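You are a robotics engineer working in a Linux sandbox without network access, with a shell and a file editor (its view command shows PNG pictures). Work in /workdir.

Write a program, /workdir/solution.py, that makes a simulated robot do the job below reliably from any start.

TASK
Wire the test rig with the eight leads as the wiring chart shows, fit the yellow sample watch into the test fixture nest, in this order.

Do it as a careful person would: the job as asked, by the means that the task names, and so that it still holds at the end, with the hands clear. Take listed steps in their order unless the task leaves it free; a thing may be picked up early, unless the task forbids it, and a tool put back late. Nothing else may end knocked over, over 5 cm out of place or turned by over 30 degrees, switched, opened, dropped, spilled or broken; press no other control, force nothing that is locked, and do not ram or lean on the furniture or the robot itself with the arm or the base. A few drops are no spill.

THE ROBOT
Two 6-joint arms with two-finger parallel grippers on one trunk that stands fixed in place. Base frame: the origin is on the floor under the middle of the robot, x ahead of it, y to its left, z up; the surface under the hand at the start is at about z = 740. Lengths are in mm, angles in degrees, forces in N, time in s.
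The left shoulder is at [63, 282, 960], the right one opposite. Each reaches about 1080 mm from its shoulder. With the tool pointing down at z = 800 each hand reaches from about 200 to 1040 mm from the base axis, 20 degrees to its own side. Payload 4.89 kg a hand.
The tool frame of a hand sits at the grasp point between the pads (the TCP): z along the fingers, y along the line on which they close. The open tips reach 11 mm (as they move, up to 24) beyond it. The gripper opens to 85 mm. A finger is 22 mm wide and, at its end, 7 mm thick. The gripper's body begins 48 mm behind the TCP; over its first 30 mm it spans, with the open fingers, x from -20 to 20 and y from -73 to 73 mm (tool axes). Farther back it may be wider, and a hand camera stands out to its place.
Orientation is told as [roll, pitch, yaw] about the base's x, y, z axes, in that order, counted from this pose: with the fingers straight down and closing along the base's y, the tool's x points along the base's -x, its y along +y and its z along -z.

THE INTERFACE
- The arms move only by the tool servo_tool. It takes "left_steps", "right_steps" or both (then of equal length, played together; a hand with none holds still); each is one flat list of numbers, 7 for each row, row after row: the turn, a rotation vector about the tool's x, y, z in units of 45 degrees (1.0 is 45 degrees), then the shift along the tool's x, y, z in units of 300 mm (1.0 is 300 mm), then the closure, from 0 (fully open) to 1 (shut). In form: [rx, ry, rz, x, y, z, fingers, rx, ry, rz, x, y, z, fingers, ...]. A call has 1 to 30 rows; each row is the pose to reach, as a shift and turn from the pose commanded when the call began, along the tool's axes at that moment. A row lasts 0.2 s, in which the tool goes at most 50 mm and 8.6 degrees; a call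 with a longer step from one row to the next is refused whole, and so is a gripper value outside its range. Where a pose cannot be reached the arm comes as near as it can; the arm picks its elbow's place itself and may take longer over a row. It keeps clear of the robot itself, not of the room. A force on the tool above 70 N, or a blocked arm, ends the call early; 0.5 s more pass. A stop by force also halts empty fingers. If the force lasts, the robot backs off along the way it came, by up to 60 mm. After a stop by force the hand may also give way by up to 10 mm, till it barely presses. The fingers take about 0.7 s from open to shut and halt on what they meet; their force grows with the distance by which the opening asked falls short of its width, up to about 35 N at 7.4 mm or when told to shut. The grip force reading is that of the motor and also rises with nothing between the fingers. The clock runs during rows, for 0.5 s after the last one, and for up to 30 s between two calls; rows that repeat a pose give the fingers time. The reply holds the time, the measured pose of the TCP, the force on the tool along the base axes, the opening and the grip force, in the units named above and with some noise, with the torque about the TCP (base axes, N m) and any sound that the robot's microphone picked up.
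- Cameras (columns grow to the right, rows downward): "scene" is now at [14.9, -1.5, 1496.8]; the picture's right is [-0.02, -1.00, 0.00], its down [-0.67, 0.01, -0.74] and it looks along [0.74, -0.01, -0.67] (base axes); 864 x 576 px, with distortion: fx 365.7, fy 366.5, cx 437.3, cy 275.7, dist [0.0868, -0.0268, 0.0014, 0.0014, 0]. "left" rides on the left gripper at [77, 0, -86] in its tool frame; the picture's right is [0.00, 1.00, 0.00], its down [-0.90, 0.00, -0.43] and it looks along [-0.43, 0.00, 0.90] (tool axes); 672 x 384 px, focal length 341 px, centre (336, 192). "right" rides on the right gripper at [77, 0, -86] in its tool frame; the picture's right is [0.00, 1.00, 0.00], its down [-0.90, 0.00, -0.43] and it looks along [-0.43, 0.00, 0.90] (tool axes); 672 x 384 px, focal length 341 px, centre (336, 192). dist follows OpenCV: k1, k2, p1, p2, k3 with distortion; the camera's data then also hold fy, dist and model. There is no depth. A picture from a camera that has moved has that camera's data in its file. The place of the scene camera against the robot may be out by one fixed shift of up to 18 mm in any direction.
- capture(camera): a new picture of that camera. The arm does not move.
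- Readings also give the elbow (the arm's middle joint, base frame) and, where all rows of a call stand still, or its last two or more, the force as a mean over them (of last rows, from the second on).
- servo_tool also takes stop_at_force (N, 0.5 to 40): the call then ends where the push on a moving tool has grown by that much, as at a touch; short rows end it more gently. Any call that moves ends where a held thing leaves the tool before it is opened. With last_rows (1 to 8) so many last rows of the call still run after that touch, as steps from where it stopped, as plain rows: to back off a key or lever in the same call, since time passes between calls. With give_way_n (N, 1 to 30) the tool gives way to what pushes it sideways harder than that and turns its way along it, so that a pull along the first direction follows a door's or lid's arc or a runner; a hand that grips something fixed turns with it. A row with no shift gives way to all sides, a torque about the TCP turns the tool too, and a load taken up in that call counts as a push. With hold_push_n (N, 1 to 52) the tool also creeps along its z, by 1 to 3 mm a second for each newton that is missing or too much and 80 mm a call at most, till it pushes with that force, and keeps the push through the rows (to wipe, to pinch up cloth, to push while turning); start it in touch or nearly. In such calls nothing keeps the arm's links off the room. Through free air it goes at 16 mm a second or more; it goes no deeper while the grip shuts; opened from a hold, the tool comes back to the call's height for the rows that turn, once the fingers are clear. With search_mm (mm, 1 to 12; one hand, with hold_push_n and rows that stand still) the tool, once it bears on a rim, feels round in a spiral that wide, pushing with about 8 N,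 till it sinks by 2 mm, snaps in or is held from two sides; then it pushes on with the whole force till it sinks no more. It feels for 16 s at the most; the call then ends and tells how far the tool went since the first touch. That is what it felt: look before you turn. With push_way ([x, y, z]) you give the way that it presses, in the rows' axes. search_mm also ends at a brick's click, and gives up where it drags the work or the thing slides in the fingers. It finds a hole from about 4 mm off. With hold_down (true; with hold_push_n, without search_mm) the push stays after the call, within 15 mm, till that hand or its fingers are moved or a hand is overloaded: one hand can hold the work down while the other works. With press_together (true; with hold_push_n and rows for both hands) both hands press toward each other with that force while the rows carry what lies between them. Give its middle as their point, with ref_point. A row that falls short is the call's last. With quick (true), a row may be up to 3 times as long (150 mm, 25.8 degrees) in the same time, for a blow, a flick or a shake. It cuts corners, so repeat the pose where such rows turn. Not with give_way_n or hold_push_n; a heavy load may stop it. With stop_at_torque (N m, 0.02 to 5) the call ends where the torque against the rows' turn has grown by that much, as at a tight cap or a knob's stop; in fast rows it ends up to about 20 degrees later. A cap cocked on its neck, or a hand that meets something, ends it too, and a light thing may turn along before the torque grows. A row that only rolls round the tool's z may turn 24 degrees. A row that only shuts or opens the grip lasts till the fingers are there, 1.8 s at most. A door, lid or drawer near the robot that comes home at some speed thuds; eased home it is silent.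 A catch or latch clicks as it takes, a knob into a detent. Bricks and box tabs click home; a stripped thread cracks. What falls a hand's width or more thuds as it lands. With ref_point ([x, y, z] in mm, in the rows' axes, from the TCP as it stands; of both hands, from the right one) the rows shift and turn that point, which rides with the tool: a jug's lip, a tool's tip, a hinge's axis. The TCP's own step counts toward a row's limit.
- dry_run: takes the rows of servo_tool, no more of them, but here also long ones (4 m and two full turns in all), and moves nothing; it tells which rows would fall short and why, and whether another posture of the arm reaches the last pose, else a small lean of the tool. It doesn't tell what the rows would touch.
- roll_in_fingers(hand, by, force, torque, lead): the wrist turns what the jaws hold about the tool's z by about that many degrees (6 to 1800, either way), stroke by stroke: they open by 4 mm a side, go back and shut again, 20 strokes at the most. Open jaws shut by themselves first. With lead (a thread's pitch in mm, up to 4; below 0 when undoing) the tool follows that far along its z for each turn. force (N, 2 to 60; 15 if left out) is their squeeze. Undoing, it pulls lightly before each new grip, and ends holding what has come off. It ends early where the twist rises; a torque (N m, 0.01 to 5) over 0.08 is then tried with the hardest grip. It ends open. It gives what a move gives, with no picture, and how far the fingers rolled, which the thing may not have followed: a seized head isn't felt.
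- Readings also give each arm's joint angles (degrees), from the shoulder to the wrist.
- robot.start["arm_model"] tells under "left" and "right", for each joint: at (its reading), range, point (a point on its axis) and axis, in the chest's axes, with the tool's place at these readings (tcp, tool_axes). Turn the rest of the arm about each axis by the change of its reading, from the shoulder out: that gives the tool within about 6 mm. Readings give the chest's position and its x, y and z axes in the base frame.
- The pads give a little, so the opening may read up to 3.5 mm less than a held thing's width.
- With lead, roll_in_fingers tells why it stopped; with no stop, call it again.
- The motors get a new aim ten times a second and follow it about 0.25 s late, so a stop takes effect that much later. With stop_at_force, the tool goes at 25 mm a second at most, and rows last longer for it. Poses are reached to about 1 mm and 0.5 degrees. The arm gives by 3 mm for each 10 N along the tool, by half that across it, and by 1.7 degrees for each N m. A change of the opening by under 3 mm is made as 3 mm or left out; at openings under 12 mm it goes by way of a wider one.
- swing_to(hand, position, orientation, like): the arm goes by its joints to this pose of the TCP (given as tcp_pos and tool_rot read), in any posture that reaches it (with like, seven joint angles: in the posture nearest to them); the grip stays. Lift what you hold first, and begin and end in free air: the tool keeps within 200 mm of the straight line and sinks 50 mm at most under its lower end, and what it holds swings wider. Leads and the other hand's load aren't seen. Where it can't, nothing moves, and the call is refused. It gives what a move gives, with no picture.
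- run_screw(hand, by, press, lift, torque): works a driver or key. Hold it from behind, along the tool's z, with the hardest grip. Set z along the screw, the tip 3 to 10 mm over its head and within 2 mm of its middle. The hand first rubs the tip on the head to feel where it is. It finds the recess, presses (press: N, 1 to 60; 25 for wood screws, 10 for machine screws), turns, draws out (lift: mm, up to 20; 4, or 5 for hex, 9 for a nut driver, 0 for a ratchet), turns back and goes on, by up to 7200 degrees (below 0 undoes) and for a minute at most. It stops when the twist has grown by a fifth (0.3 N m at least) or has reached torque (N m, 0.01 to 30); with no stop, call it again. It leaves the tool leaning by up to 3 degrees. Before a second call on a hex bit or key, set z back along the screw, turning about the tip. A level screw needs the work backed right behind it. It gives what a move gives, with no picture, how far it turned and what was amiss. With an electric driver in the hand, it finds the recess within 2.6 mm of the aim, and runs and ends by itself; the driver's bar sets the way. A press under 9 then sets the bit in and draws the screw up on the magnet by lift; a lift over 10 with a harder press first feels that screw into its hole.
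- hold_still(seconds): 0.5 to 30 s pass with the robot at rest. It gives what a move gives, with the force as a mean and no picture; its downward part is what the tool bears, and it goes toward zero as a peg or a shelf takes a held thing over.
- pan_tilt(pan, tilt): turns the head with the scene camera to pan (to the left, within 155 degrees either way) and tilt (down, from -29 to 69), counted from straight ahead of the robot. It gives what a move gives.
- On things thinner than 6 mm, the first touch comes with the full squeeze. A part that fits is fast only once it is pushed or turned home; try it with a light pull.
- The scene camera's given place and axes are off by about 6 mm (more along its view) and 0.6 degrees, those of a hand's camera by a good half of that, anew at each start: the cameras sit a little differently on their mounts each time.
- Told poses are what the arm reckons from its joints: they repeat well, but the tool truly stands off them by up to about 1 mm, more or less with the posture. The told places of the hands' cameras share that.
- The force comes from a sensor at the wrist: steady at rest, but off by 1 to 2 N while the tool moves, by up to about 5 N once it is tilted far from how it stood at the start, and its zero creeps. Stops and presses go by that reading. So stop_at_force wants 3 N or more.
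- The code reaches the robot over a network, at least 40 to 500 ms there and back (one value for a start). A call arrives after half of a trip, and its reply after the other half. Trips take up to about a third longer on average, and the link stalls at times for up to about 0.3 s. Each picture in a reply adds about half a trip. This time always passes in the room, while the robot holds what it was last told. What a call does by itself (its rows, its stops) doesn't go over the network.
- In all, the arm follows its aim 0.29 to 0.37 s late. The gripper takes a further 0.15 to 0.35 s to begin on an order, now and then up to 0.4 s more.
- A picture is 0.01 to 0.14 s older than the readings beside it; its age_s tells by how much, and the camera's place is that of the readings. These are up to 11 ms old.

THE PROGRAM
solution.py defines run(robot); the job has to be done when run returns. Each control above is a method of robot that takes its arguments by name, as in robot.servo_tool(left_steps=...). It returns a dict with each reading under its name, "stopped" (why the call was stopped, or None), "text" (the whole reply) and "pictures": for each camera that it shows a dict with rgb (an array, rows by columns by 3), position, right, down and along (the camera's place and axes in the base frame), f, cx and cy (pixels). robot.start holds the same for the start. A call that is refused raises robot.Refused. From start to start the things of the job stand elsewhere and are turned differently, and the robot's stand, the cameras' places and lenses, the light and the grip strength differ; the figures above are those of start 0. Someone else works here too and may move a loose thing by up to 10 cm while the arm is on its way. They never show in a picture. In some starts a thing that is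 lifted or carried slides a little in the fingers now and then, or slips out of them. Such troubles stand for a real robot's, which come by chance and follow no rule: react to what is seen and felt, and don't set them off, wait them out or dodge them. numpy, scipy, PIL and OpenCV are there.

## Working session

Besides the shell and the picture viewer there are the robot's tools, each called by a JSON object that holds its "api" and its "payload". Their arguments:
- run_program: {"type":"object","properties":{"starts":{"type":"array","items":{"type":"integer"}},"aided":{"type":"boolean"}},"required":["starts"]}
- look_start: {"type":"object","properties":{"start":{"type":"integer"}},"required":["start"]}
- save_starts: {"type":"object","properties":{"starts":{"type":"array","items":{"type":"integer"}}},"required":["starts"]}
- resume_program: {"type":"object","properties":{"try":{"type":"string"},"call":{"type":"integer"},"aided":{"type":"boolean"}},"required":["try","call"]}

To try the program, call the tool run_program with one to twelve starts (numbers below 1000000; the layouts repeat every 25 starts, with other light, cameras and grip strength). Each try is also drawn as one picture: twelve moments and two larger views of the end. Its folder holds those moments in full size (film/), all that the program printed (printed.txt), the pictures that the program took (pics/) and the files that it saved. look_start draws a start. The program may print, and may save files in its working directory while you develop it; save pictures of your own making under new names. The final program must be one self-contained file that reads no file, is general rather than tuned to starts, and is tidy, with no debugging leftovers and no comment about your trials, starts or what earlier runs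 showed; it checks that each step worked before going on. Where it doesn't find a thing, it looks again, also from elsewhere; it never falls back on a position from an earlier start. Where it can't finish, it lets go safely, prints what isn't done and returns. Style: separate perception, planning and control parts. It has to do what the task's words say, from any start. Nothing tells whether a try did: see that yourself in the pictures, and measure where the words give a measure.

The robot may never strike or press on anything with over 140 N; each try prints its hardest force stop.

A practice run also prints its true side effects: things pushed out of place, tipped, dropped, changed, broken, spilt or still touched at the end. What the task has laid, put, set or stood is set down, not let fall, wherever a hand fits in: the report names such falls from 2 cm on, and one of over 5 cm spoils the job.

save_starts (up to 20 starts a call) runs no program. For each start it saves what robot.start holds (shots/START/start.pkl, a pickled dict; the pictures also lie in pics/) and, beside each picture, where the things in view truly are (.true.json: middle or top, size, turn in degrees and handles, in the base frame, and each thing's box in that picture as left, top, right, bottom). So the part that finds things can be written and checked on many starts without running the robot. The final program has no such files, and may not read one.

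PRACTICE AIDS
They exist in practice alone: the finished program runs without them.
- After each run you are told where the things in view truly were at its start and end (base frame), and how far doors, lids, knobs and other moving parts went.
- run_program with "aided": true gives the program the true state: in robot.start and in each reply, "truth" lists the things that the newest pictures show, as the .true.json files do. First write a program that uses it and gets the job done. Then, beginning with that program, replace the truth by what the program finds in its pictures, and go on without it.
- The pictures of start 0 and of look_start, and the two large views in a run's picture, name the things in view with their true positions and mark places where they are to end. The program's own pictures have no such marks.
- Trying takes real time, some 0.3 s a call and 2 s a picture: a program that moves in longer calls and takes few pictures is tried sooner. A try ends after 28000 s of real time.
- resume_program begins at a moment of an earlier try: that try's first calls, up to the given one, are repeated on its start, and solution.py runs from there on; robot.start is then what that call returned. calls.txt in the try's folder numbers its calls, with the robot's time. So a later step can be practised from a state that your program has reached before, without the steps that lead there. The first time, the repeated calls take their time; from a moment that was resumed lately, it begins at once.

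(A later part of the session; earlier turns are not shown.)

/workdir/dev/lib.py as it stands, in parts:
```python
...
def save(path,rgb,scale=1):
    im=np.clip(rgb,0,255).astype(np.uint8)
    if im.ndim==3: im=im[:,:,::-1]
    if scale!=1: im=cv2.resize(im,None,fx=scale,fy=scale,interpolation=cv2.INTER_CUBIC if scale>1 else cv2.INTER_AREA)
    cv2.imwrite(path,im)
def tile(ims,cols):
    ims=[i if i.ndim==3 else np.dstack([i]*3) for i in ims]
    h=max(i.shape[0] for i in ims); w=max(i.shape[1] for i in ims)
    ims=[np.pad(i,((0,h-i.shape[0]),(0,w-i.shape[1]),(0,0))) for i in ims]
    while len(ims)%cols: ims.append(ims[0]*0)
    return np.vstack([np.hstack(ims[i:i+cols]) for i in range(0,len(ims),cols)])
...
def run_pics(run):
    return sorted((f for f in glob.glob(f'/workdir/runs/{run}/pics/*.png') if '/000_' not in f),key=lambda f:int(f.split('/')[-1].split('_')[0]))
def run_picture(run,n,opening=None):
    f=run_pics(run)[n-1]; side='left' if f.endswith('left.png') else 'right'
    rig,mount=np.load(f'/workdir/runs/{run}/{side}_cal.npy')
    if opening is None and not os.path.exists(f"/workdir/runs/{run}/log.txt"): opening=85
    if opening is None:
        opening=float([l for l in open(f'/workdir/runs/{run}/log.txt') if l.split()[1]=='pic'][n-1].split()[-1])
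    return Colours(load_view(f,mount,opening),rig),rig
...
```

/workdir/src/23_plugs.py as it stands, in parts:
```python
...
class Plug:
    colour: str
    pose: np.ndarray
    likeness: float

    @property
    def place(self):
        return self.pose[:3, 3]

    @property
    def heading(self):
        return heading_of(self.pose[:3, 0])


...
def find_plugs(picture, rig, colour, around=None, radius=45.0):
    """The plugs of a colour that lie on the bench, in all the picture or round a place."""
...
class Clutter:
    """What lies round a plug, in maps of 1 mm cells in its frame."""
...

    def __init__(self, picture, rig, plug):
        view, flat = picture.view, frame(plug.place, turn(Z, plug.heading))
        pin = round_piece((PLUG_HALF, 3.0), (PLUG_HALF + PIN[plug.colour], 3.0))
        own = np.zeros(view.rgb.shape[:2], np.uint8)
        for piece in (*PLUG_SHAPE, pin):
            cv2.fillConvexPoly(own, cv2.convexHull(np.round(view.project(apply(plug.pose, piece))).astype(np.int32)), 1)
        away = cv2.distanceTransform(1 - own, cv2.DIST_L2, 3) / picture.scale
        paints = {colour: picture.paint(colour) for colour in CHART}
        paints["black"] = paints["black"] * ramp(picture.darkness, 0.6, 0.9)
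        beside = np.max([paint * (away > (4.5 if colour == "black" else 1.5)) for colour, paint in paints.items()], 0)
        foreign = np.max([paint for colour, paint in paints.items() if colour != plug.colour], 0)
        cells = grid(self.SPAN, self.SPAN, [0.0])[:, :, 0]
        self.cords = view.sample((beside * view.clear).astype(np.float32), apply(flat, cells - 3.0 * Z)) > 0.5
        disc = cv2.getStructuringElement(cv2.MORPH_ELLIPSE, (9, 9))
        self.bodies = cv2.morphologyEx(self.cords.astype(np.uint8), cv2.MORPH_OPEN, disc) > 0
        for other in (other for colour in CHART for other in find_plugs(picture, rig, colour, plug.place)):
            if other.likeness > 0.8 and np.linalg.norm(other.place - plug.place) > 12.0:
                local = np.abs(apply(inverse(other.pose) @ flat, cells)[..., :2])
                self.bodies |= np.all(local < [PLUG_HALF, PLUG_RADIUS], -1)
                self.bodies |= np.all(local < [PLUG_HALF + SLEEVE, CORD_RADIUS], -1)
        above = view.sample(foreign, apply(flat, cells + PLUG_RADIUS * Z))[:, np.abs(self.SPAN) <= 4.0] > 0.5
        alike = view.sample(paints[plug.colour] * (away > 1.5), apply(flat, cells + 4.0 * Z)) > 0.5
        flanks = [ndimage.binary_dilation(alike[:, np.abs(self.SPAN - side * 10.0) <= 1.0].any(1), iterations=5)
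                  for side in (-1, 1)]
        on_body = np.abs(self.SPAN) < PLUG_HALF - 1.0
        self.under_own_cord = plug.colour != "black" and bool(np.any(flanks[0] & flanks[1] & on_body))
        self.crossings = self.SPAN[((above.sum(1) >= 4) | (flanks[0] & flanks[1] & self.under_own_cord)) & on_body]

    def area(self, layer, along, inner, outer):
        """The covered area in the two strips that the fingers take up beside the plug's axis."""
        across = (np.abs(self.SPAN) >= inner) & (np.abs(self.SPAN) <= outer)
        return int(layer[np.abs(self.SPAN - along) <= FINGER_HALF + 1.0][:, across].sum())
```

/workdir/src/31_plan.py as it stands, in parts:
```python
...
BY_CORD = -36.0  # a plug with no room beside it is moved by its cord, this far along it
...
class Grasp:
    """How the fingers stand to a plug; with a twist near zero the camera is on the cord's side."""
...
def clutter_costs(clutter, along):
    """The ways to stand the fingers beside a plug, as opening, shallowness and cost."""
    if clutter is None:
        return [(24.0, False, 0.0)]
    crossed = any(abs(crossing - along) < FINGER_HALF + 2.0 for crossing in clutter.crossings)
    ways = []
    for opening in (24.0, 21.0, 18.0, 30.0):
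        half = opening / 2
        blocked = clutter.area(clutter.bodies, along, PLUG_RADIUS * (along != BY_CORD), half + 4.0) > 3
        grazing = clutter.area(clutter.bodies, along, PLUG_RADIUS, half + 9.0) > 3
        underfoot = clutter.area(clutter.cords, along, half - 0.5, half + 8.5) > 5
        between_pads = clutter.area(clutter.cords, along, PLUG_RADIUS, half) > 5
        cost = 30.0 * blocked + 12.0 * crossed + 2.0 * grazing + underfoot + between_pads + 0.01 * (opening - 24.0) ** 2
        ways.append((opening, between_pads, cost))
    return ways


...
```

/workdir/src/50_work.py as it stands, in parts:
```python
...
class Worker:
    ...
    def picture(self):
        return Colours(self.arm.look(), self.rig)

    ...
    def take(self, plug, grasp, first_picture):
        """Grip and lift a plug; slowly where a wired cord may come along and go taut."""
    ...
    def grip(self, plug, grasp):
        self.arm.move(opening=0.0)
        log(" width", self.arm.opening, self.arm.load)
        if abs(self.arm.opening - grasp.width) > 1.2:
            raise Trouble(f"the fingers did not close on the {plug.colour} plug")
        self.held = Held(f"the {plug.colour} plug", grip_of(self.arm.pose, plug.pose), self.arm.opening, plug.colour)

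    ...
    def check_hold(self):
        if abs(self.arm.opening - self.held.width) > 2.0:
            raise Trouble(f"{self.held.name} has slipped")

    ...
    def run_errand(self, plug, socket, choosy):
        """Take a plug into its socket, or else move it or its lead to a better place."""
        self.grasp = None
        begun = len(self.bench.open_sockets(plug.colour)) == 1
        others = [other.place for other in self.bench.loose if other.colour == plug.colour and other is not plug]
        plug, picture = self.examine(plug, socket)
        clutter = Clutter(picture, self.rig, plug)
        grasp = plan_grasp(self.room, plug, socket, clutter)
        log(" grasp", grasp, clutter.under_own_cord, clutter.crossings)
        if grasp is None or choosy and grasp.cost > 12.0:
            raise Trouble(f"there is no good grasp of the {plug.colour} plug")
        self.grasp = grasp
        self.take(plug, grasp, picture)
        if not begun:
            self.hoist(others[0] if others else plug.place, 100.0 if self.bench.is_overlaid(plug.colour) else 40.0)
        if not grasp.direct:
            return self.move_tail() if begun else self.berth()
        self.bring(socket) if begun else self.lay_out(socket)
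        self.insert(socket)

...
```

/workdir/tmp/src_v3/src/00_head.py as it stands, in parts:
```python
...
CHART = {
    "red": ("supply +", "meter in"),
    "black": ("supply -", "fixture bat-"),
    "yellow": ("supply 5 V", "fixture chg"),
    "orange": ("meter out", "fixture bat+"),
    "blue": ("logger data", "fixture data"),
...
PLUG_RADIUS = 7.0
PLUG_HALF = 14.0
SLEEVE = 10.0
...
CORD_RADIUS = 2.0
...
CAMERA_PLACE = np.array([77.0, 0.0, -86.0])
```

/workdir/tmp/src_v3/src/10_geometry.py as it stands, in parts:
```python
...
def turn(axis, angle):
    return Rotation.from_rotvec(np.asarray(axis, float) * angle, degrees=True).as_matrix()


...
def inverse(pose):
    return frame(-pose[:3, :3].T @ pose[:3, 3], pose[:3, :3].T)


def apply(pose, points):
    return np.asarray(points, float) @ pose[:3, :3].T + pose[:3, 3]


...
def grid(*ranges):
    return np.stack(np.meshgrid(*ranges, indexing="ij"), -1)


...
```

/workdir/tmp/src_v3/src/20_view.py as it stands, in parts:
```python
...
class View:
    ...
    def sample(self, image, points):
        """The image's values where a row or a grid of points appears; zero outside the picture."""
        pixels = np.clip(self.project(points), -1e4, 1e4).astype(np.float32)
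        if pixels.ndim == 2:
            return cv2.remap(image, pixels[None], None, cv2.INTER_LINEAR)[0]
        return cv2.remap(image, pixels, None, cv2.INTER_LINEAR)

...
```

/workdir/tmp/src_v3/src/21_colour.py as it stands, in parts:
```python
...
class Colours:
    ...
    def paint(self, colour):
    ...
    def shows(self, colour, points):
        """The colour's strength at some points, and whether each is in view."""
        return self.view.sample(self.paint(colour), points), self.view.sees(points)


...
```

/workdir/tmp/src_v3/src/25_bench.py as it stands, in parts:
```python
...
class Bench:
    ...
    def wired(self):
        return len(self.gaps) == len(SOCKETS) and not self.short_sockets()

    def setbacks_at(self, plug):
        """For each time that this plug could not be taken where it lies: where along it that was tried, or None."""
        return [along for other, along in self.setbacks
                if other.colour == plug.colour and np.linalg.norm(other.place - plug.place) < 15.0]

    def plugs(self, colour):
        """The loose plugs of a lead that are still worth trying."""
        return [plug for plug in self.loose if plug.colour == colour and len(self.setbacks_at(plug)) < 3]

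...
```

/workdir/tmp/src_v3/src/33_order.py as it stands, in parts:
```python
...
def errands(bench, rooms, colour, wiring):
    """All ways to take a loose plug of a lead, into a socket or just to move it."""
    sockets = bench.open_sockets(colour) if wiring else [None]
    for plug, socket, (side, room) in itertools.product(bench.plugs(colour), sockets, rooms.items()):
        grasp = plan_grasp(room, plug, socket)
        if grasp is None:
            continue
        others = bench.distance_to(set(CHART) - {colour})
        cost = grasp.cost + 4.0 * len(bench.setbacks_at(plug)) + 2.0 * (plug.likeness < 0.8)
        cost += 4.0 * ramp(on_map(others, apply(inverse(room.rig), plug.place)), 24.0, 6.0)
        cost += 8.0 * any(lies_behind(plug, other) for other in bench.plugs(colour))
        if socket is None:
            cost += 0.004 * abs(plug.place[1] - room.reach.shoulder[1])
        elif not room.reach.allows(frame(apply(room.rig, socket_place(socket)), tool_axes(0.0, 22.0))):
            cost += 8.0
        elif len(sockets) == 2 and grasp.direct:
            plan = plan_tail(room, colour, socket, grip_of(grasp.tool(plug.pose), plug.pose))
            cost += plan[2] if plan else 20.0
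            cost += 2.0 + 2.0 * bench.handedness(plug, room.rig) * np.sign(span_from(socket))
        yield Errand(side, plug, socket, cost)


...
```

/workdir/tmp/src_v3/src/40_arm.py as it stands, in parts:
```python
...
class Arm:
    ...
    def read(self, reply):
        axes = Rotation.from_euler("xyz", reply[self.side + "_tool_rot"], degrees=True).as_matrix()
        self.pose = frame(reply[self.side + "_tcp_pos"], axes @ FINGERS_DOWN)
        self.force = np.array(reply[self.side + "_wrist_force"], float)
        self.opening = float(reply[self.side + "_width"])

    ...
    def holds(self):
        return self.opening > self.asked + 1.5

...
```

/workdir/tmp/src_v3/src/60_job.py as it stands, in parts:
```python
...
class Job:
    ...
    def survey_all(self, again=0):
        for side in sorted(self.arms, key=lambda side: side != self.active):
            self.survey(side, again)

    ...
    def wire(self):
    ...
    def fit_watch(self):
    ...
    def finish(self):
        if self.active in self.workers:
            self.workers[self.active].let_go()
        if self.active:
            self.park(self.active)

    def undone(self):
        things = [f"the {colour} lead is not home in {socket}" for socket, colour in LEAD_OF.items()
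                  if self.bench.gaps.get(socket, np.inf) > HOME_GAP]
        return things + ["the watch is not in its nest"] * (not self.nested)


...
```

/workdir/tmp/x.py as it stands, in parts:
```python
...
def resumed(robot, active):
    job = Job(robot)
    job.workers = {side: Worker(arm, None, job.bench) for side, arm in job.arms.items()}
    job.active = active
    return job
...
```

```bash
cd /workdir && cat > tmp/t2.py <<'E'
exec(open('/workdir/dev/lib.py').read())
import re
out=[]
runs=[os.path.basename(os.path.dirname(f)) for f in sorted(glob.glob('/workdir/runs/0[23]*/log.txt'))]
runs=runs[int(sys.argv[1])::2]
for run in runs:
    L=open(f'/workdir/runs/{run}/log.txt').read().splitlines()
    if sum(l.split()[1]=='pic' for l in L)!=len(run_pics(run)) or not os.path.exists(f'/workdir/runs/{run}/left_cal.npy'): continue
    n=0
    for i,l in enumerate(L):
        w=l.split()
        if w[1]=='pic': n+=1
        if w[1]=='PLUG': colour=w[2]
        if w[1]=='seen': place=np.array(re.search(r'\[(.*?)\]',l).group(1).split(),float)
        if w[1]=='grasp' and 'Grasp(' in l:
            g=eval(re.search(r'Grasp\(.*cost=.*?\)+',l).group(0))
            p,rig=run_picture(run,n)
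            found=find_plugs(p,rig,colour,place,30.)
            if not found: continue
            plug=min(found,key=lambda o:np.linalg.norm(o.place-place))
            c=Clutter(p,rig,plug)
            weak=[(o.colour,round(o.likeness,2),apply(inverse(plug.pose),o.place)[:2].round()) for k in CHART for o in find_plugs(p,rig,k,plug.place) if o.likeness<=0.8 and np.linalg.norm(o.place-plug.place)>12]
            blocked=c.area(c.bodies,g.along,PLUG_RADIUS,g.opening/2+4)>3; graz=c.area(c.bodies,g.along,PLUG_RADIUS,g.opening/2+9)>3
            bad=any('TROUBLE' in x for x in L[i:i+7])
            if weak or blocked or bad or graz: print(run,n,colour,'along',g.along,g.opening,'cost',round(g.cost,1),'BLOCKED'*blocked,'graz'*graz,'BAD'*bad,weak,flush=True)
            out.append(1)
print(len(out))
E
(OMP_NUM_THREADS=1 python3 tmp/t2.py 0 > tmp/o0.txt 2>&1 &  OMP_NUM_THREADS=1 python3 tmp/t2.py 1 > tmp/o1.txt 2>&1; wait); cat tmp/o0.txt tmp/o1.txt | cut -c1-200
```

```text
028_start2006 25 orange along -3.0 24.0 cost 0.3   BAD []
033_start3002 96 purple along -3.0 24.0 cost 0.0    [('purple', np.float64(0.77), array([-0., 44.]))]
035_start4013 89 red along -3.0 24.0 cost 0.2   BAD []
035_start4017 80 black along -3.0 24.0 cost 0.0    [('black', np.float64(0.69), array([  0., -44.]))]
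035_start4021 78 green along -3.0 18.0 cost 1.4  graz  []
259
028_start2010 80 black along -3.0 24.0 cost 1.0 BLOCKED graz BAD []
028_start2010 158 black along -3.0 24.0 cost 1.0 BLOCKED graz BAD []
028_start2010 165 black along -12.0 24.0 cost 1.8 BLOCKED graz BAD []
033_start3003 57 black along -3.0 24.0 cost 0.0    [('black', np.float64(0.69), array([-1., 44.]))]
033_start3005 73 orange along -17.0 18.0 cost 8.6  graz  []
033_start3008 49 red along 0.0 24.0 cost 0.3    [('orange', np.float64(0.77), array([-12., -51.]))]
033_start3010 144 black along -3.0 24.0 cost 1.0   BAD []
033_start3023 134 purple along 0.0 21.0 cost 3.4 BLOCKED graz BAD []
033_start3023 141 purple along -9.0 18.0 cost 2.9  graz  []
035_start3003 57 black along -3.0 24.0 cost 0.0    [('black', np.float64(0.67), array([-1., 44.]))]
035_start4010 25 red along -3.0 24.0 cost 0.3   BAD []
035_start4010 135 black along -3.0 24.0 cost 1.0   BAD []
265
```

```bash
cd /workdir && sed -i 's/if other.likeness > 0.8 and np.linalg.norm(other.place - plug.place) > 12.0:/if np.linalg.norm(other.place - plug.place) > 12.0:/' src/23_plugs.py && cat > tmp/t.py <<'E'
exec(open('/workdir/dev/lib.py').read())
ims=[]
for run,n in (('033_start3010',144),('035_start4010',135),('028_start2010',158),('044_start6010',164)):
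    p,rig=run_picture(run,n,45)
    spot=apply(p.view.tool,CAMERA_PLACE+165*(turn(Y,-11)@Z))
    F=find_plugs(p,rig,'black',spot); print(run,[(f.place.round(),round(f.heading),round(f.likeness,2)) for f in F])
    plug=min(F,key=lambda o:np.linalg.norm(o.place-spot)); c=Clutter(p,rig,plug)
    cells=apply(plug.pose,grid(c.SPAN[::-1],c.SPAN[::-1],[0.])[:,:,0])
    fine=apply(plug.pose,grid(np.arange(45,-46,-.25),np.arange(45,-46,-.25),[0.])[:,:,0])
    ims+=[np.clip(p.view.sample(p.view.rgb,fine)*2,0,255),p.view.sample(p.paint('black').astype(np.float32),fine)*255,cv2.resize(np.dstack([c.bodies*255,c.cords*160,c.cords*0+40])[::-1,::-1].astype(np.uint8),None,fx=4,fy=4,interpolation=0)]
save('tmp/m.png',tile(ims,6),.8)
E
python3 tmp/t.py; for r in 033_start3010 035_start4010; do grep -n -A60 "PLUG black" runs/$r/log.txt | grep -v "pic \|survey\|needs\|push\|poke\|heard\|seating" | cut -c1-170 | head -22; done
```

```text
033_start3010 [(array([649., -19., 747.]), -78, np.float64(0.98))]
035_start4010 [(array([649., -18., 747.]), -78, np.float64(0.98))]
028_start2010 [(array([649., -18., 747.]), -79, np.float64(0.98)), (array([668.,   2., 747.]), -89, np.float64(0.96))]
044_start6010 [(array([650., -18., 748.]), -77, np.float64(0.87)), (array([665.,  -1., 748.]), -90, np.float64(0.76))]
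416:2186 PLUG black [649.1 -19.5 746.9] -78 -> fixture bat- left 0.1
418-2194  seen [648.6 -19.  747. ] -78 0.98 moved [-0.5  0.5  0.1]
419-2194  grasp Grasp(twist=0.0, lean=10.0, along=-3.0, opening=24.0, shallow=False, direct=True, cost=1.0) False []
421-2196  fit [0.1 0.  0.5] height 0.5 pitch 1.7 0.96
422-2200   STOP stopped in row 7 (left hand): the force on the tool changed by as much as was asked; the c [648.1 -12.5 777.2] [-1.1 -0.5  1.2]
423-2201  down True tips 11.6 [ 0.6 -0.1 11.6]
424-2201 TROUBLE the fingers came down on something beside the black plug
430-2218 watch 0.95 [777.1 345.5 767.7]
441:2224 PLUG black [668.5   0.5 747. ] -88 -> supply - left 0.6
443-2231  seen [667.9   0.6 747. ] -89 0.94 moved [-0.6  0.  -0. ]
444-2232  grasp Grasp(twist=0.0, lean=10.0, along=-9.0, opening=24.0, shallow=False, direct=True, cost=1.54) False []
446-2234  fit [ 0.2 -0.1 -0.5] height -0.5 pitch 2.3 0.96
447-2238   STOP stopped in row 11 (left hand): the force on the tool changed by as much as was asked; the  [667.6  12.9 765.7] [-0.3  0.5  0.5]
448-2240  down True tips 0.1 [-0.2  0.1 -0.3]
449-2242  width 13.9 [0. 0. 0.]
450-2281  tail to [688.5 110.  746.8] -128 0.65
452-2335  held [-8.8  0.  21.2] slide -1.0 pitch -1.5 0.28
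462-2365 watch 0.95 [778.  345.  767.7]
473:2368 PLUG black [675.9  76.7 746.8] -101 -> fixture bat- left 0.0
475-2374  seen [675.4  76.8 746.8] -101 0.96 moved [-0.4  0.1 -0. ]
476-2375  grasp Grasp(twist=0.0, lean=10.0, along=-3.0, opening=24.0, shallow=False, direct=True, cost=0.0) False []
478-2377  fit [ 0.1 -0.  -0.2] height -0.2 pitch 2.3 0.97
381:2108 PLUG black [648.9 -18.8 746.8] -78 -> fixture bat- left 0.1
383-2116  seen [648.8 -18.5 746.8] -78 0.98 moved [-0.1  0.3  0. ]
384-2117  grasp Grasp(twist=0.0, lean=10.0, along=-3.0, opening=24.0, shallow=False, direct=True, cost=1.0) False []
386-2119  fit [-0.1 -0.2 -0.3] height -0.3 pitch 2.1 0.97
387-2125   STOP stopped in row 8 (left hand): the force on the tool changed by as much as was asked; the c [647.8 -12.  776.4] [ 0.  -0.9  0.1]
388-2127  down True tips 11.0 [ 0.6  0.4 10.9]
389-2127 TROUBLE the fingers came down on something beside the black plug
395-2147 watch 0.61 [776.9 341.9 770.3]
406:2151 PLUG black [669.    1.4 746.8] -89 -> supply - left 0.6
407-2158   astray [-2.8  0.4 -0.4] [-0.9  0.5 -0.1]
409-2159  seen [669.2   1.5 746.8] -88 0.93 moved [ 0.3  0.1 -0. ]
410-2159  grasp Grasp(twist=0.0, lean=10.0, along=-9.0, opening=24.0, shallow=False, direct=True, cost=0.54) False []
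412-2162  fit [-0.1 -0.1 -0.2] height -0.2 pitch 1.9 0.95
413-2167  down False tips -0.1 [-0.4 -0.5 -1. ]
414-2169  width 14.1 [0. 0. 0.]
415-2173   astray [-0.1  0.  -2. ] [-0.2 -0.9 -3.1]
416-2173  draw 40 room 25
417-2209  tail to [685.4 106.9 746.7] -128 0.65
419-2264  held [-8.7  0.  20.7] slide 1.7 pitch 2.5 0.38
424-2290   astray [-1.1 -0.8 -1.5] [ 0.2  0.5 -0.5]
430-2301 watch 0.97 [777.2 346.  767.9]
441:2304 PLUG black [673.5  74.  746.7] -102 -> fixture bat- left 0.0
```

View /workdir/tmp/m.png

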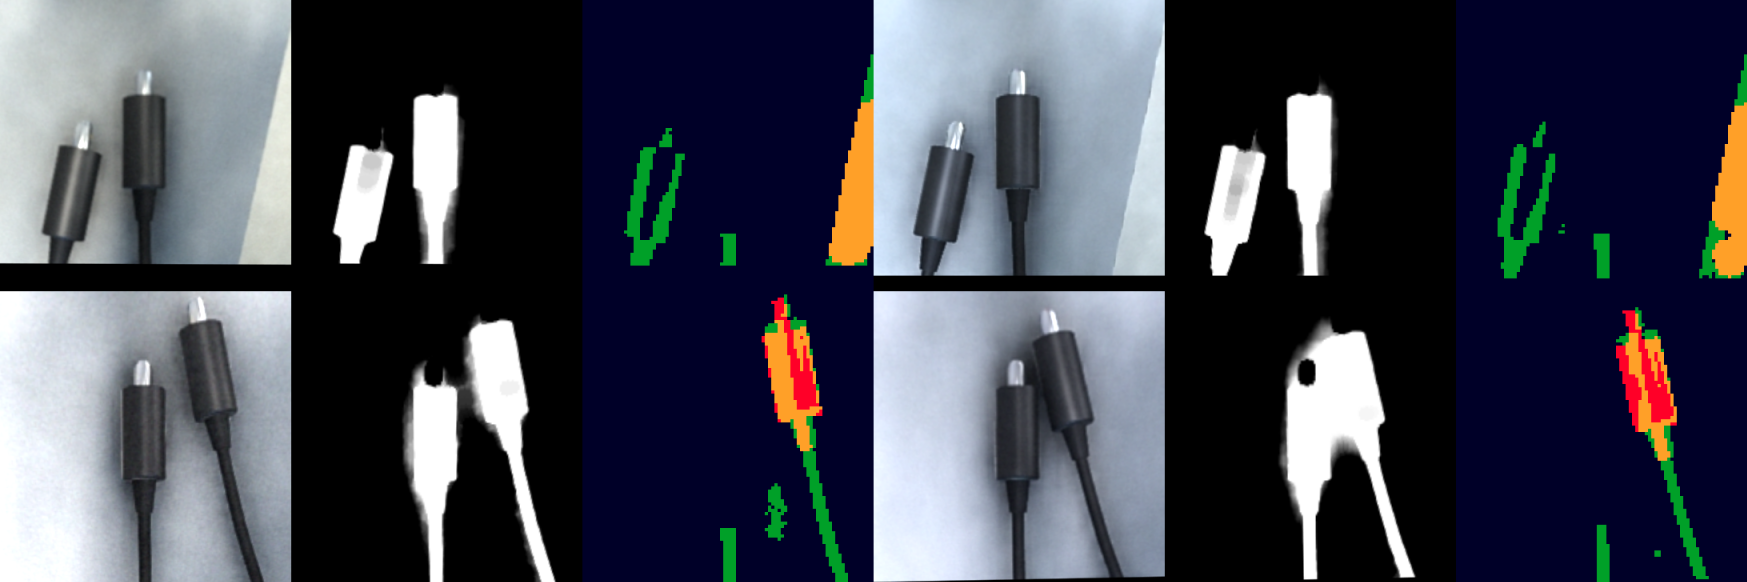

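```bash
cd /workdir && python3 - <<'E'
def sub(path,old,new):
    s=open(path).read(); assert s.count(old)==1,(path,old); open(path,'w').write(s.replace(old,new))
sub('src/23_plugs.py','''    def __init__(self, picture, rig, plug):''','''    def __init__(self, picture, rig, plug, known_plugs):''')
sub('src/23_plugs.py','''        for other in (other for colour in CHART for other in find_plugs(picture, rig, colour, plug.place)):
''','''        neighbours = [other for other in known_plugs if picture.shows(other.colour, other.place[None])[0][0] > 0.5]
        neighbours += [other for colour in CHART for other in find_plugs(picture, rig, colour, plug.place)]
        for other in neighbours:
''')
sub('src/50_work.py','''Clutter(picture, self.rig, plug)''','''Clutter(picture, self.rig, plug, self.bench.loose)''')
E
grep -n "def shows" -A8 src/21_colour.py; cat tmp/body.py; grep -n capture runs/044_start6010/calls.txt | sed -n '143,144p'
cat > tmp/body.py <<'E'
def run(robot):
    job = resumed(robot, "right")
    job.survey_all()
    job.wire()
    if job.bench.wired():
        job.fit_watch()
    job.finish()
    print(job.undone())
_costs = clutter_costs
FORCE = [1]
def clutter_costs(clutter, along):
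    ways = _costs(clutter, along)
    if clutter is not None and FORCE and along == BY_CORD:
        FORCE.pop()
        return [(a, b, c - 20) for a, b, c in ways]
    return ways
E
python3 dev/mk_resume.py 044_start6010 tmp/body.py && ./dev/build.sh tmp/x.py
```

```text
75:    def shows(self, colour, points):
76-        """The colour's strength at some points, and whether each is in view."""
77-        return self.view.sample(self.paint(colour), points), self.view.sees(points)
78-
79-
80-def outline(view, pose, pieces):
81-    """Points round a thing of convex pieces as a view shows it, with their outward directions.
82-
83-    The points are in the thing's frame, the directions in the picture.
def run(robot):
    print(robot.start["stopped"])
    print(" | ".join(l for l in robot.start["text"].splitlines() if not l.startswith(("right", "chest", "head")))[:900])
    robot.capture(camera="left")
538:538 1289.0 s capture
541:541 1300.1 s capture
```

{"api": "resume_program", "payload": {"try": "044_start6010", "call": 538}}

```text
start 6010: the program ran to its end; ended at 1619 s after 195 calls; force stops 0; side effects: none; picture: runs/045_start6010/film.png
truly, at the start (base frame, mm): red lead middle [852.0, 185.0, 743.0]; red plug middle [764.0, 224.0, 747.0], turned -98.0 degrees; red plug middle [757.0, 180.0, 747.0], turned -98.0 degrees; black lead middle [801.0, -34.0, 744.0]; black plug middle [699.0, -13.0, 747.0], turned -90.0 degrees; black plug middle [690.0, -54.0, 747.0], turned -91.0 degrees; yellow lead middle [786.0, 305.0, 743.0]; yellow plug middle [686.0, 349.0, 747.0], turned -72.0 degrees; yellow plug middle [700.0, 307.0, 747.0], turned -72.0 degrees; orange lead middle [793.0, 11.0, 744.0]; orange plug middle [726.0, 99.0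, 747.0], turned -131.0 degrees; orange plug middle [701.0, 65.0, 747.0], turned -128.0 degrees; blue lead middle [854.0, -316.0, 743.0]; blue plug middle [767.0, -299.0, 747.0], turned -101.0 degrees; blue plug middle [758.0, -342.0, 747.0], turned -101.0 degrees; white lead middle [859.0, -117.0, 747.0]
truly, at the end (base frame, mm): red lead middle [793.0, 244.0, 752.0]; red plug middle [886.0, 171.0, 770.0], turned 90.0 degrees; red plug middle [886.0, 322.0, 770.0], turned 90.0 degrees; black lead middle [635.0, 94.0, 746.0]; black plug middle [665.0, -1.0, 747.0], turned -178.0 degrees; black plug middle [650.0, -17.0, 747.0], turned -164.0 degrees; yellow lead middle [812.0, 113.0, 759.0]; yellow plug middle [886.0, -23.0, 770.0], turned 90.0 degrees; yellow plug middle [886.0, 238.0, 770.0], turned 90.0 degrees; orange lead middle [782.0, 87.0, 753.0]; orange plug middle [886.0, 61.0, 770.0], turned 91.0 degrees; orange plug middle [886.0, 129.0, 770.0], turned 90.0 degrees; blue lead middle [798.0, -166.0, 752.0]; blue plug middle [888.0, -259.0, 770.0], turned 90.0 degrees; blue plug middle [888.0, -65.0, 770.0], turned 90.0 degrees; white lead middle [800.0, -201.0, 751.0]
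['the black lead is not home in supply -', 'the black lead is not home in fixture bat-', 'the watch is not in its nest']
```

```bash
cd /workdir && grep -v "pic \|needs\|push\|poke\|heard\|seating\|watch" runs/045_start6010/log.txt | cut -c1-170 | head -60
```

```text
2026 survey right red(907,193,1) bla(652,-18,-77) bla(665,-2,-90) yel(906,-20,1) gaps {} 9
2044 survey left bla(651,-18,-77) bla(665,-1,-90) gaps {} 14
2045 PLUG black [650.9 -17.6 747.6] -77 -> fixture bat- left 0.1
2051  seen [650.6 -17.6 747.6] -77 0.91 moved [-0.3 -0.  -0. ]
2052  grasp Grasp(twist=0.0, lean=0.0, along=-36.0, opening=18.0, shallow=False, direct=False, cost=-6.670000000000002) False []
2054  fit [-0.1 -0.4 -1.2] height -1.2 pitch 1.4 0.96
2058   STOP stopped in row 8 (left hand): the force on the tool changed by as much as was asked; the c [641.7  16.8 774.8] [-0.3  0.3  0.2]
2060  down True tips 10.0 [ 0.3 -0.1 10.4]
2060 TROUBLE the fingers came down on something beside the black plug
2083 survey left bla(651,-17,-77) bla(665,-1,-88) gaps {} 14
2083 PLUG black [650.8 -17.4 747.6] -77 -> fixture bat- left 4.1
2090  seen [650.4 -17.5 747.6] -77 0.9 moved [-0.4 -0.1 -0. ]
2090  grasp Grasp(twist=0.0, lean=0.0, along=-36.0, opening=18.0, shallow=False, direct=False, cost=16.33) False []
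2090 TROUBLE there is no good grasp of the black plug
2110 survey left bla(651,-18,-77) bla(665,-1,-88) gaps {} 14
2111 PLUG black [650.8 -17.5 747.6] -77 -> fixture bat- left 8.1
2117   astray [ 1.7 -0.7  2.2] [0.1 1.  0.5]
2117  seen [650.3 -17.3 747.6] -77 0.9 moved [-0.5  0.2 -0. ]
2118  grasp Grasp(twist=0.0, lean=0.0, along=-36.0, opening=18.0, shallow=False, direct=False, cost=13.329999999999998) False []
2120  fit [-0.  -0.1 -0.1] height -0.1 pitch 2.4 0.96
2124   STOP stopped in row 8 (left hand): the force on the tool changed by as much as was asked; the c [642.1  17.4 774.8] [ 0.  -0.4  0.4]
2126  down True tips 9.9 [-0.   0.  10.2]
2126 TROUBLE the fingers came down on something beside the black plug
2149 survey left bla(651,-18,-76) bla(666,-2,-88) gaps {} 14
2149 PLUG black [666.   -1.7 747.5] -88 -> supply - left 0.6
2155  seen [665.3  -1.3 747.5] -88 0.81 moved [-0.7  0.4 -0. ]
2156  grasp Grasp(twist=0.0, lean=10.0, along=-12.0, opening=24.0, shallow=False, direct=True, cost=3.81) False []
2158  fit [ 0.1 -0.4 -1.2] height -1.2 pitch 3.8 0.87
2165   STOP stopped in row 11 (left hand): the force on the tool changed by as much as was asked; the  [665.   14.  771.8] [0.  0.5 0.2]
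2166  down True tips 5.6 [0.2 0.1 5.8]
2166 TROUBLE the fingers came down on something beside the black plug
2190 survey left bla(652,-17,-74) bla(666,-2,-88) gaps {} 14
2190 PLUG black [665.9  -1.6 747.5] -88 -> supply - left 4.6
2196  seen [665.5  -1.3 747.5] -88 0.76 moved [-0.4  0.4 -0. ]
2197  grasp Grasp(twist=0.0, lean=0.0, along=-36.0, opening=24.0, shallow=False, direct=False, cost=6.97) False []
2199  fit [-0.1 -0.3 -0.8] height -0.8 pitch 2.8 0.84
2206  down False tips -0.7 [-0.2 -0.2 -1.7]
2210  width 2.4 [0. 0. 0.]
2210 TROUBLE the fingers did not close on the black plug
2233 survey left bla(652,-17,-74) bla(666,-2,-88) gaps {} 14
2234 PLUG black [665.7  -1.5 747.5] -88 -> supply - left 8.7
2239   astray [-2.  -0.5  0.5] [0.1 1.2 0.3]
2239  seen [665.3  -1.5 747.5] -88 0.73 moved [-0.4 -0.  -0. ]
2239  grasp Grasp(twist=0.0, lean=10.0, along=-12.0, opening=24.0, shallow=False, direct=True, cost=9.809999999999999) False []
2241  fit [-0.  -0.2 -0.8] height -0.8 pitch 2.1 0.81
2246   STOP stopped in row 11 (left hand): the force on the tool changed by as much as was asked; the  [665.6  13.7 771.8] [-0.6  0.9  1.5]
2247  down True tips 5.6 [ 0.7 -0.1  5.8]
2247 TROUBLE the fingers came down on something beside the black plug
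2266 survey left bla(651,-18,-74) bla(666,-1,-88) gaps {} 14
2282 survey left bla(651,-17,-74) bla(666,-1,-88) gaps {} 14
2301 survey right bla(652,-17,-75) bla(667,-2,-88) gaps {} 14
2314 survey right bla(667,-2,-88) bla(652,-17,-74) gaps {} 14
2331 survey left bla(651,-17,-74) bla(666,-1,-88) gaps {} 14
2344 survey left bla(651,-17,-74) bla(666,-1,-88) gaps {} 14
2360 survey right bla(651,-17,-74) bla(666,-1,-88) gaps {} 14
2364   astray [ 1.5 -0.4  1.6] [ 0.5  0.2 -0.3]
```

```bash
cd /workdir && python3 - <<'E'
def sub(path,old,new):
    s=open(path).read(); assert s.count(old)==1,(path,old); open(path,'w').write(s.replace(old,new))
sub('src/23_plugs.py','''                local = np.abs(apply(inverse(other.pose) @ flat, cells)[..., :2])
                self.bodies |= np.all(local < [PLUG_HALF, PLUG_RADIUS], -1)
                self.bodies |= np.all(local < [PLUG_HALF + SLEEVE, CORD_RADIUS], -1)
''','''                local = apply(inverse(other.pose) @ flat, cells)
                self.bodies |= np.all(np.abs(local[..., :2]) < [PLUG_HALF + SLEEVE, PLUG_RADIUS], -1)
''')
sub('src/31_plan.py','''    @property
    def width(self):
        return 2 * (CORD_RADIUS if self.along == BY_CORD else PLUG_RADIUS)
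''','''    def holds_at(self, opening):
        """Whether shut fingers that halt at this opening have what they were meant to take."""
        if self.along == BY_CORD:
            return abs(opening - 2 * CORD_RADIUS) < 2.5
        return abs(opening - 2 * PLUG_RADIUS) < 1.2
''')
sub('src/50_work.py','''        if abs(self.arm.opening - grasp.width) > 1.2:''','''        if not grasp.holds_at(self.arm.opening):''')
sub('src/50_work.py','''        if abs(self.arm.opening - self.held.width) > 2.0:''','''        if abs(self.arm.opening - self.held.width) > 2.0 or not self.arm.holds():''')
sub('src/25_bench.py','len(self.setbacks_at(plug)) < 3]','len(self.setbacks_at(plug)) < 4]')
E
cat > tmp/body.py <<'E'
def run(robot):
    job = resumed(robot, "right")
    job.survey_all()
    job.wire()
    if job.bench.wired():
        job.fit_watch()
    job.finish()
    print(job.undone())
E
python3 dev/mk_resume.py 044_start6010 tmp/body.py && ./dev/build.sh tmp/x.py
sed -i 's/c=Clutter(p,rig,plug)/c=Clutter(p,rig,plug,[])/' tmp/t2.py
(OMP_NUM_THREADS=1 python3 tmp/t2.py 0 > tmp/o0.txt 2>&1 &  OMP_NUM_THREADS=1 python3 tmp/t2.py 1 > tmp/o1.txt 2>&1; wait); cat tmp/o0.txt tmp/o1.txt | cut -c1-100
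```

```text
028_start2006 25 orange along -3.0 24.0 cost 0.3   BAD []
033_start3002 96 purple along -3.0 24.0 cost 0.0    [('purple', np.float64(0.77), array([-0., 44.]))
035_start4013 89 red along -3.0 24.0 cost 0.2   BAD []
035_start4017 80 black along -3.0 24.0 cost 0.0    [('black', np.float64(0.69), array([  0., -44.]))
035_start4021 78 green along -3.0 18.0 cost 1.4 BLOCKED graz  []
259
028_start2010 80 black along -3.0 24.0 cost 1.0 BLOCKED graz BAD []
028_start2010 158 black along -3.0 24.0 cost 1.0 BLOCKED graz BAD []
028_start2010 165 black along -12.0 24.0 cost 1.8 BLOCKED graz BAD []
028_start2010 172 black along -12.0 24.0 cost 1.8  graz  []
033_start3003 57 black along -3.0 24.0 cost 0.0    [('black', np.float64(0.69), array([-1., 44.]))]
033_start3005 73 orange along -17.0 18.0 cost 8.6  graz  []
033_start3008 49 red along 0.0 24.0 cost 0.3    [('orange', np.float64(0.77), array([-12., -51.]))]
033_start3010 144 black along -3.0 24.0 cost 1.0   BAD []
033_start3010 151 black along -9.0 24.0 cost 1.5  graz  []
033_start3023 134 purple along 0.0 21.0 cost 3.4 BLOCKED graz BAD []
033_start3023 141 purple along -9.0 18.0 cost 2.9 BLOCKED graz  []
035_start3003 57 black along -3.0 24.0 cost 0.0    [('black', np.float64(0.67), array([-1., 44.]))]
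035_start4010 25 red along -3.0 24.0 cost 0.3   BAD []
035_start4010 135 black along -3.0 24.0 cost 1.0   BAD []
035_start4010 142 black along -9.0 24.0 cost 0.5  graz  []
265
```

{"api": "resume_program", "payload": {"try": "044_start6010", "call": 538}}

```text
start 6010: the program ran to its end; ended at 1749 s after 217 calls; force stops 0; side effects: none; picture: runs/046_start6010/film.png
truly, at the start (base frame, mm): red lead middle [852.0, 185.0, 743.0]; red plug middle [764.0, 224.0, 747.0], turned -98.0 degrees; red plug middle [757.0, 180.0, 747.0], turned -98.0 degrees; black lead middle [801.0, -34.0, 744.0]; black plug middle [699.0, -13.0, 747.0], turned -90.0 degrees; black plug middle [690.0, -54.0, 747.0], turned -91.0 degrees; yellow lead middle [786.0, 305.0, 743.0]; yellow plug middle [686.0, 349.0, 747.0], turned -72.0 degrees; yellow plug middle [700.0, 307.0, 747.0], turned -72.0 degrees; orange lead middle [793.0, 11.0, 744.0]; orange plug middle [726.0, 99.0, 747.0], turned -131.0 degrees; orange plug middle [701.0, 65.0, 747.0], turned -128.0 degrees; blue lead middle [854.0, -316.0, 743.0]; blue plug middle [767.0, -299.0, 747.0], turned -101.0 degrees; blue plug middle [758.0, -342.0, 747.0], turned -101.0 degrees; white lead middle [859.0, -117.0, 747.0]
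truly, at the end (base frame, mm): red lead middle [793.0, 244.0, 752.0]; red plug middle [886.0, 171.0, 770.0], turned 90.0 degrees; red plug middle [886.0, 322.0, 770.0], turned 90.0 degrees; black lead middle [807.0, 149.0, 763.0]; black plug middle [886.0, 280.0, 770.0], turned -90.0 degrees; black plug middle [886.0, 19.0, 770.0], turned -90.0 degrees; yellow lead middle [812.0, 113.0, 758.0]; yellow plug middle [886.0, -23.0, 770.0], turned 90.0 degrees; yellow plug middle [886.0, 238.0, 770.0], turned 90.0 degrees; orange lead middle [782.0, 89.0, 752.0]; orange plug middle [886.0, 61.0, 770.0], turned 91.0 degrees; orange plug middle [886.0, 129.0, 770.0], turned 90.0 degrees; blue lead middle [798.0, -166.0, 752.0]; blue plug middle [888.0, -259.0, 770.0], turned 90.0 degrees; blue plug middle [888.0, -65.0, 770.0], turned 90.0 degrees; white lead middle [800.0, -201.0, 751.0]
[]
```

```bash
cd /workdir && grep -v "pic \|needs\|push\|poke\|heard\|seating\|watch" runs/046_start6010/log.txt | cut -c1-170 | head -60; sed -n '/PLUG red/,+12p' runs/035_start4013/log.txt | grep TROUBLE
```

```text
  14 survey right red(907,194,1) bla(652,-18,-77) bla(666,-1,-90) gaps {} 9
  31 survey left bla(651,-17,-77) bla(665,-1,-89) gaps {} 14
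  31 PLUG black [650.8 -17.5 747.6] -77 -> fixture bat- left 0.1
  37  seen [650.2 -17.4 747.6] -77 0.92 moved [-0.6  0.  -0. ]
  37  grasp Grasp(twist=0.0, lean=0.0, along=-36.0, opening=18.0, shallow=False, direct=False, cost=13.33) False []
  37 TROUBLE there is no good grasp of the black plug
  55 survey left bla(651,-18,-77) bla(664,-1,-89) gaps {} 14
  55 PLUG black [650.7 -17.6 747.6] -77 -> fixture bat- left 4.1
  60   astray [2.3 0.3 0.6] [0.7 0.9 1.2]
  61  seen [650.3 -17.5 747.6] -77 0.91 moved [-0.3  0.1 -0. ]
  61  grasp Grasp(twist=0.0, lean=0.0, along=-36.0, opening=18.0, shallow=False, direct=False, cost=10.33) False []
  63  fit [ 0.1 -0.5 -1.4] height -1.4 pitch 3.3 0.95
  67   STOP stopped in row 8 (left hand): the force on the tool changed by as much as was asked; the c [641.6  17.1 775.4] [ 0.6 -0.4  1.1]
  68  down True tips 10.6 [-0.6  0.1 10.5]
  68 TROUBLE the fingers came down on something beside the black plug
  87 survey left bla(651,-18,-77) bla(665,-2,-89) gaps {} 14
  87 PLUG black [651.  -17.7 747.6] -77 -> fixture bat- left 8.1
  92   astray [-2.   0.1 -0.9] [-0.1  0.9  0.7]
  93  seen [650.4 -17.4 747.6] -76 0.91 moved [-0.5  0.3 -0. ]
  93  grasp Grasp(twist=0.0, lean=0.0, along=-36.0, opening=18.0, shallow=False, direct=False, cost=13.329999999999998) False []
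  95  fit [ 0.1 -0.3 -1.1] height -1.1 pitch 2.5 0.96
 100   STOP stopped in row 8 (left hand): the force on the tool changed by as much as was asked; the c [641.4  16.9 773.6] [ 0.  -1.1  0.6]
 102  down True tips 8.8 [-0.9 -0.8  9. ]
 102 TROUBLE the fingers came down on something beside the black plug
 120 survey left bla(651,-17,-76) bla(666,-2,-88) gaps {} 14
 121 PLUG black [666.   -1.5 747.5] -88 -> supply - left 8.6
 126  seen [665.3  -1.5 747.5] -88 0.79 moved [-0.6  0.1 -0. ]
 126  grasp Grasp(twist=0.0, lean=0.0, along=-36.0, opening=24.0, shallow=False, direct=False, cost=9.969999999999999) False []
 128  fit [ 0.  -0.3 -0.9] height -1.0 pitch 3.7 0.86
 136  down True tips -0.6 [-0.1  0.9 -0.7]
 138  width 2.4 [0. 0. 0.]
 142  draw 40 room 27
 176  berth [ 710.4 -101.3  747.7] -86
 263 survey left bla(690,262,101) bla(712,-100,-99) gaps {} 14
 264 PLUG black [690.2 261.6 747.3] 101 -> fixture bat- left 0.1
 270  seen [690.2 261.7 747.3] 101 0.98 moved [-0.   0.1 -0. ]
 271  grasp Grasp(twist=0.0, lean=10.0, along=-3.0, opening=24.0, shallow=False, direct=True, cost=0.0) False []
 272  fit [ 0.1  0.1 -0.2] height -0.2 pitch 0.8 0.96
 276  down True tips -0.4 [-0.1 -0.2 -0.4]
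 278  width 14.0 [0. 0. 0.]
 281  draw 100 room 66
 324  tail to [699.2 248.3 747.3] 118 0.12
 390  held [-3.2 -0.  20.5] slide 0.5 pitch -0.5 0.34
 428 survey left bla(696,270,78) gaps {} 15
 428 PLUG black [695.9 269.8 747.3] 78 -> supply - left 0.0
 434  seen [695.8 269.9 747.3] 78 0.99 moved [-0.1  0.1 -0. ]
 434  grasp Grasp(twist=0.0, lean=10.0, along=-3.0, opening=24.0, shallow=False, direct=True, cost=0.0) False []
 436  fit [ 0.   0.1 -0.3] height -0.3 pitch 1.8 0.97
 441  down True tips -0.3 [-0.3 -0.3  0.2]
 442  width 14.0 [0. 0. 0.]
 476  held [-3.4 -0.  21.2] slide 0.7 pitch -0.5 0.37
 510 survey left  gaps {} 16
 521 survey left  gaps {} 16
 534 survey right  gaps {} 16
 542  tilt [-0.4  0.2] 1.0
 573   STOP stopped in row 8 (left hand): the force on the tool changed by as much as was asked; the c [927.2 -65.3 840.3] [0.7 0.1 1.5]
 586  tilt [-2.  -0.4] 0.93
1350 TROUBLE the red plug lies out of reach
```

```bash
cd /workdir && python3 - <<'E'
def sub(path,old,new):
    s=open(path).read(); assert s.count(old)==1,(path,old); open(path,'w').write(s.replace(old,new))
sub('src/31_plan.py','''        blocked = clutter.area(clutter.bodies, along, PLUG_RADIUS * (along != BY_CORD), half + 4.0) > 3
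        grazing = clutter.area(clutter.bodies, along, PLUG_RADIUS, half + 9.0) > 3
''','''        crowding = sum(cost for beyond, cost in ((4.0, 24.0), (7.0, 6.0), (9.0, 2.0))
                       if clutter.area(clutter.bodies, along, inner, half + beyond) > 3)
''')
sub('src/31_plan.py','''        cost = 30.0 * blocked + 12.0 * crossed + 2.0 * grazing + underfoot''','''        cost = crowding + 12.0 * crossed + underfoot''')
sub('src/31_plan.py','''    ways = []
    for opening in (24.0''','''    inner, ways = CORD_RADIUS if along == BY_CORD else PLUG_RADIUS, []
    for opening in (24.0''')
sub('src/33_order.py','4.0 * len(bench.setbacks_at(plug))','9.0 * len(bench.setbacks_at(plug))')
E
cat > tmp/body.py <<'E'
def run(robot):
    global JOB
    JOB = job = resumed(robot, "right")
    job.survey_all()
    job.wire()
    job.finish()
    print(job.undone())
_costs = clutter_costs
FORCE = [1]
def clutter_costs(clutter, along):
    ways = _costs(clutter, along)
    if clutter is not None and FORCE and along == BY_CORD and len(JOB.bench.gaps) == 15:
        FORCE.pop()
        return [(a, b, c - 20) for a, b, c in ways]
    return ways
E
python3 dev/mk_resume.py 044_start6010 tmp/body.py && ./dev/build.sh tmp/x.py
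```

```text
(no output)
```

{"api": "resume_program", "payload": {"try": "044_start6010", "call": 538}}

```text
start 6010: the program ran to its end; ended at 1665 s after 172 calls; force stops 0; side effects: none; picture: runs/047_start6010/film.png
truly, at the start (base frame, mm): red lead middle [852.0, 185.0, 743.0]; red plug middle [764.0, 224.0, 747.0], turned -98.0 degrees; red plug middle [757.0, 180.0, 747.0], turned -98.0 degrees; black lead middle [801.0, -34.0, 744.0]; black plug middle [699.0, -13.0, 747.0], turned -90.0 degrees; black plug middle [690.0, -54.0, 747.0], turned -91.0 degrees; yellow lead middle [786.0, 305.0, 743.0]; yellow plug middle [686.0, 349.0, 747.0], turned -72.0 degrees; yellow plug middle [700.0, 307.0, 747.0], turned -72.0 degrees; orange lead middle [793.0, 11.0, 744.0]; orange plug middle [726.0, 99.0, 747.0], turned -131.0 degrees; orange plug middle [701.0, 65.0, 747.0], turned -128.0 degrees; blue lead middle [854.0, -316.0, 743.0]; blue plug middle [767.0, -299.0, 747.0], turned -101.0 degrees; blue plug middle [758.0, -342.0, 747.0], turned -101.0 degrees; white lead middle [859.0, -117.0, 747.0]
truly, at the end (base frame, mm): red lead middle [793.0, 244.0, 752.0]; red plug middle [886.0, 171.0, 770.0], turned 90.0 degrees; red plug middle [886.0, 322.0, 770.0], turned 90.0 degrees; black lead middle [807.0, 149.0, 762.0]; black plug middle [886.0, 280.0, 770.0], turned -90.0 degrees; black plug middle [886.0, 19.0, 770.0], turned -91.0 degrees; yellow lead middle [813.0, 114.0, 759.0]; yellow plug middle [886.0, -23.0, 770.0], turned 90.0 degrees; yellow plug middle [886.0, 238.0, 770.0], turned 90.0 degrees; orange lead middle [782.0, 95.0, 752.0]; orange plug middle [886.0, 61.0, 770.0], turned 90.0 degrees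; orange plug middle [886.0, 129.0, 770.0], turned 90.0 degrees; blue lead middle [798.0, -166.0, 752.0]; blue plug middle [888.0, -259.0, 770.0], turned 90.0 degrees; blue plug middle [888.0, -65.0, 770.0], turned 90.0 degrees; white lead middle [800.0, -201.0, 751.0]
['the watch is not in its nest']
```

```bash
cd /workdir && grep -v "pic \|needs\|push\|poke\|heard\|seating\|watch" runs/047_start6010/log.txt | cut -c1-150 | head -60
```

```text
  11 survey right red(907,194,1) bla(652,-18,-77) bla(666,-1,-90) gaps {} 9
  26 survey left bla(651,-17,-77) bla(665,-1,-89) gaps {} 14
  27 PLUG black [650.8 -17.5 747.6] -77 -> fixture bat- left 0.1
  31  seen [650.2 -17.4 747.6] -77 0.92 moved [-0.6  0.1 -0. ]
  32  grasp Grasp(twist=0.0, lean=0.0, along=-36.0, opening=18.0, shallow=False, direct=False, cost=19.33) False []
  32 TROUBLE there is no good grasp of the black plug
  47 survey left bla(651,-18,-77) bla(664,-1,-89) gaps {} 14
  47 PLUG black [664.4  -1.3 747.5] -89 -> supply - left 8.7
  53  seen [664.2  -1.1 747.5] -90 0.75 moved [-0.2  0.1 -0. ]
  53  grasp Grasp(twist=0.0, lean=0.0, along=-36.0, opening=24.0, shallow=False, direct=False, cost=10.969999999999999) False []
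  55  fit [-0.1 -0.2 -0.7] height -0.7 pitch 1.9 0.83
  59  down False tips -0.7 [ 0.   0.1 -1.6]
  61  width 2.4 [0. 0. 0.]
  64  draw 40 room 26
  93  berth [ 710.4 -101.3  747.7] -86
 173 survey left bla(689,262,99) bla(713,-101,-97) gaps {} 14
 173 PLUG black [688.6 262.  747.3] 99 -> fixture bat- left 0.1
 179  seen [688.9 262.4 747.3] 99 0.99 moved [ 0.3  0.5 -0. ]
 179  grasp Grasp(twist=0.0, lean=10.0, along=-3.0, opening=24.0, shallow=False, direct=True, cost=0.0) False []
 184  fit [-0.1  0.1 -0.4] height -0.4 pitch 1.4 0.97
 187  down True tips -0.4 [ 0.5  0.1 -0.3]
 189  width 14.0 [0. 0. 0.]
 192  draw 100 room 65
 233  tail to [688.8 248.2 747.3] 120 0.14
 277   astray [-2.  -1.3  1.4] [0.9 0.7 0.1]
 284  held [-3.   0.  20.4] slide 1.8 pitch 1.5 0.37
 320 survey left bla(684,269,83) gaps {} 15
 320 PLUG black [684.5 268.9 747.3] 83 -> supply - left 0.0
 326  seen [684.7 269.4 747.2] 83 0.99 moved [ 0.2  0.6 -0. ]
 326  grasp Grasp(twist=0.0, lean=0.0, along=-36.0, opening=24.0, shallow=False, direct=False, cost=-10.030000000000001) False []
 328  fit [-0.   0.2 -0.6] height -0.6 pitch 1.7 0.97
 331  down False tips -0.4 [ 0.2 -0.6 -1.3]
 334  width 2.4 [0. 0. 0.]
 355   STOP stopped in row 9 (left hand): the force on the tool changed by as much as was asked; the c [711.8 225.4 764.2] [ 0.1 -0.7  0.1]
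 381 survey left bla(698,254,89) gaps {} 15
 381 PLUG black [698.4 254.1 747.3] 89 -> supply - left 0.0
 386  seen [698.6 254.4 747.3] 89 0.98 moved [ 0.3  0.3 -0. ]
 386  grasp Grasp(twist=0.0, lean=10.0, along=-3.0, opening=24.0, shallow=False, direct=True, cost=0.0) False []
 388  fit [-0.   0.2 -0.6] height -0.6 pitch 2.0 0.96
 392   STOP stopped in row 11 (left hand): the force on the tool changed by as much as was asked; the  [698.2 247.7 765.6] [-0.1  0.4  2.4]
 393  down True tips -0.3 [-0.2 -0.3 -0. ]
 394  width 14.0 [0. 0. 0.]
 428  held [-3.2 -0.  20.9] slide 1.1 pitch -0.5 0.36
 461 survey left  gaps {} 16
 472 survey left  gaps {} 16
 486 survey right  gaps {} 16
```

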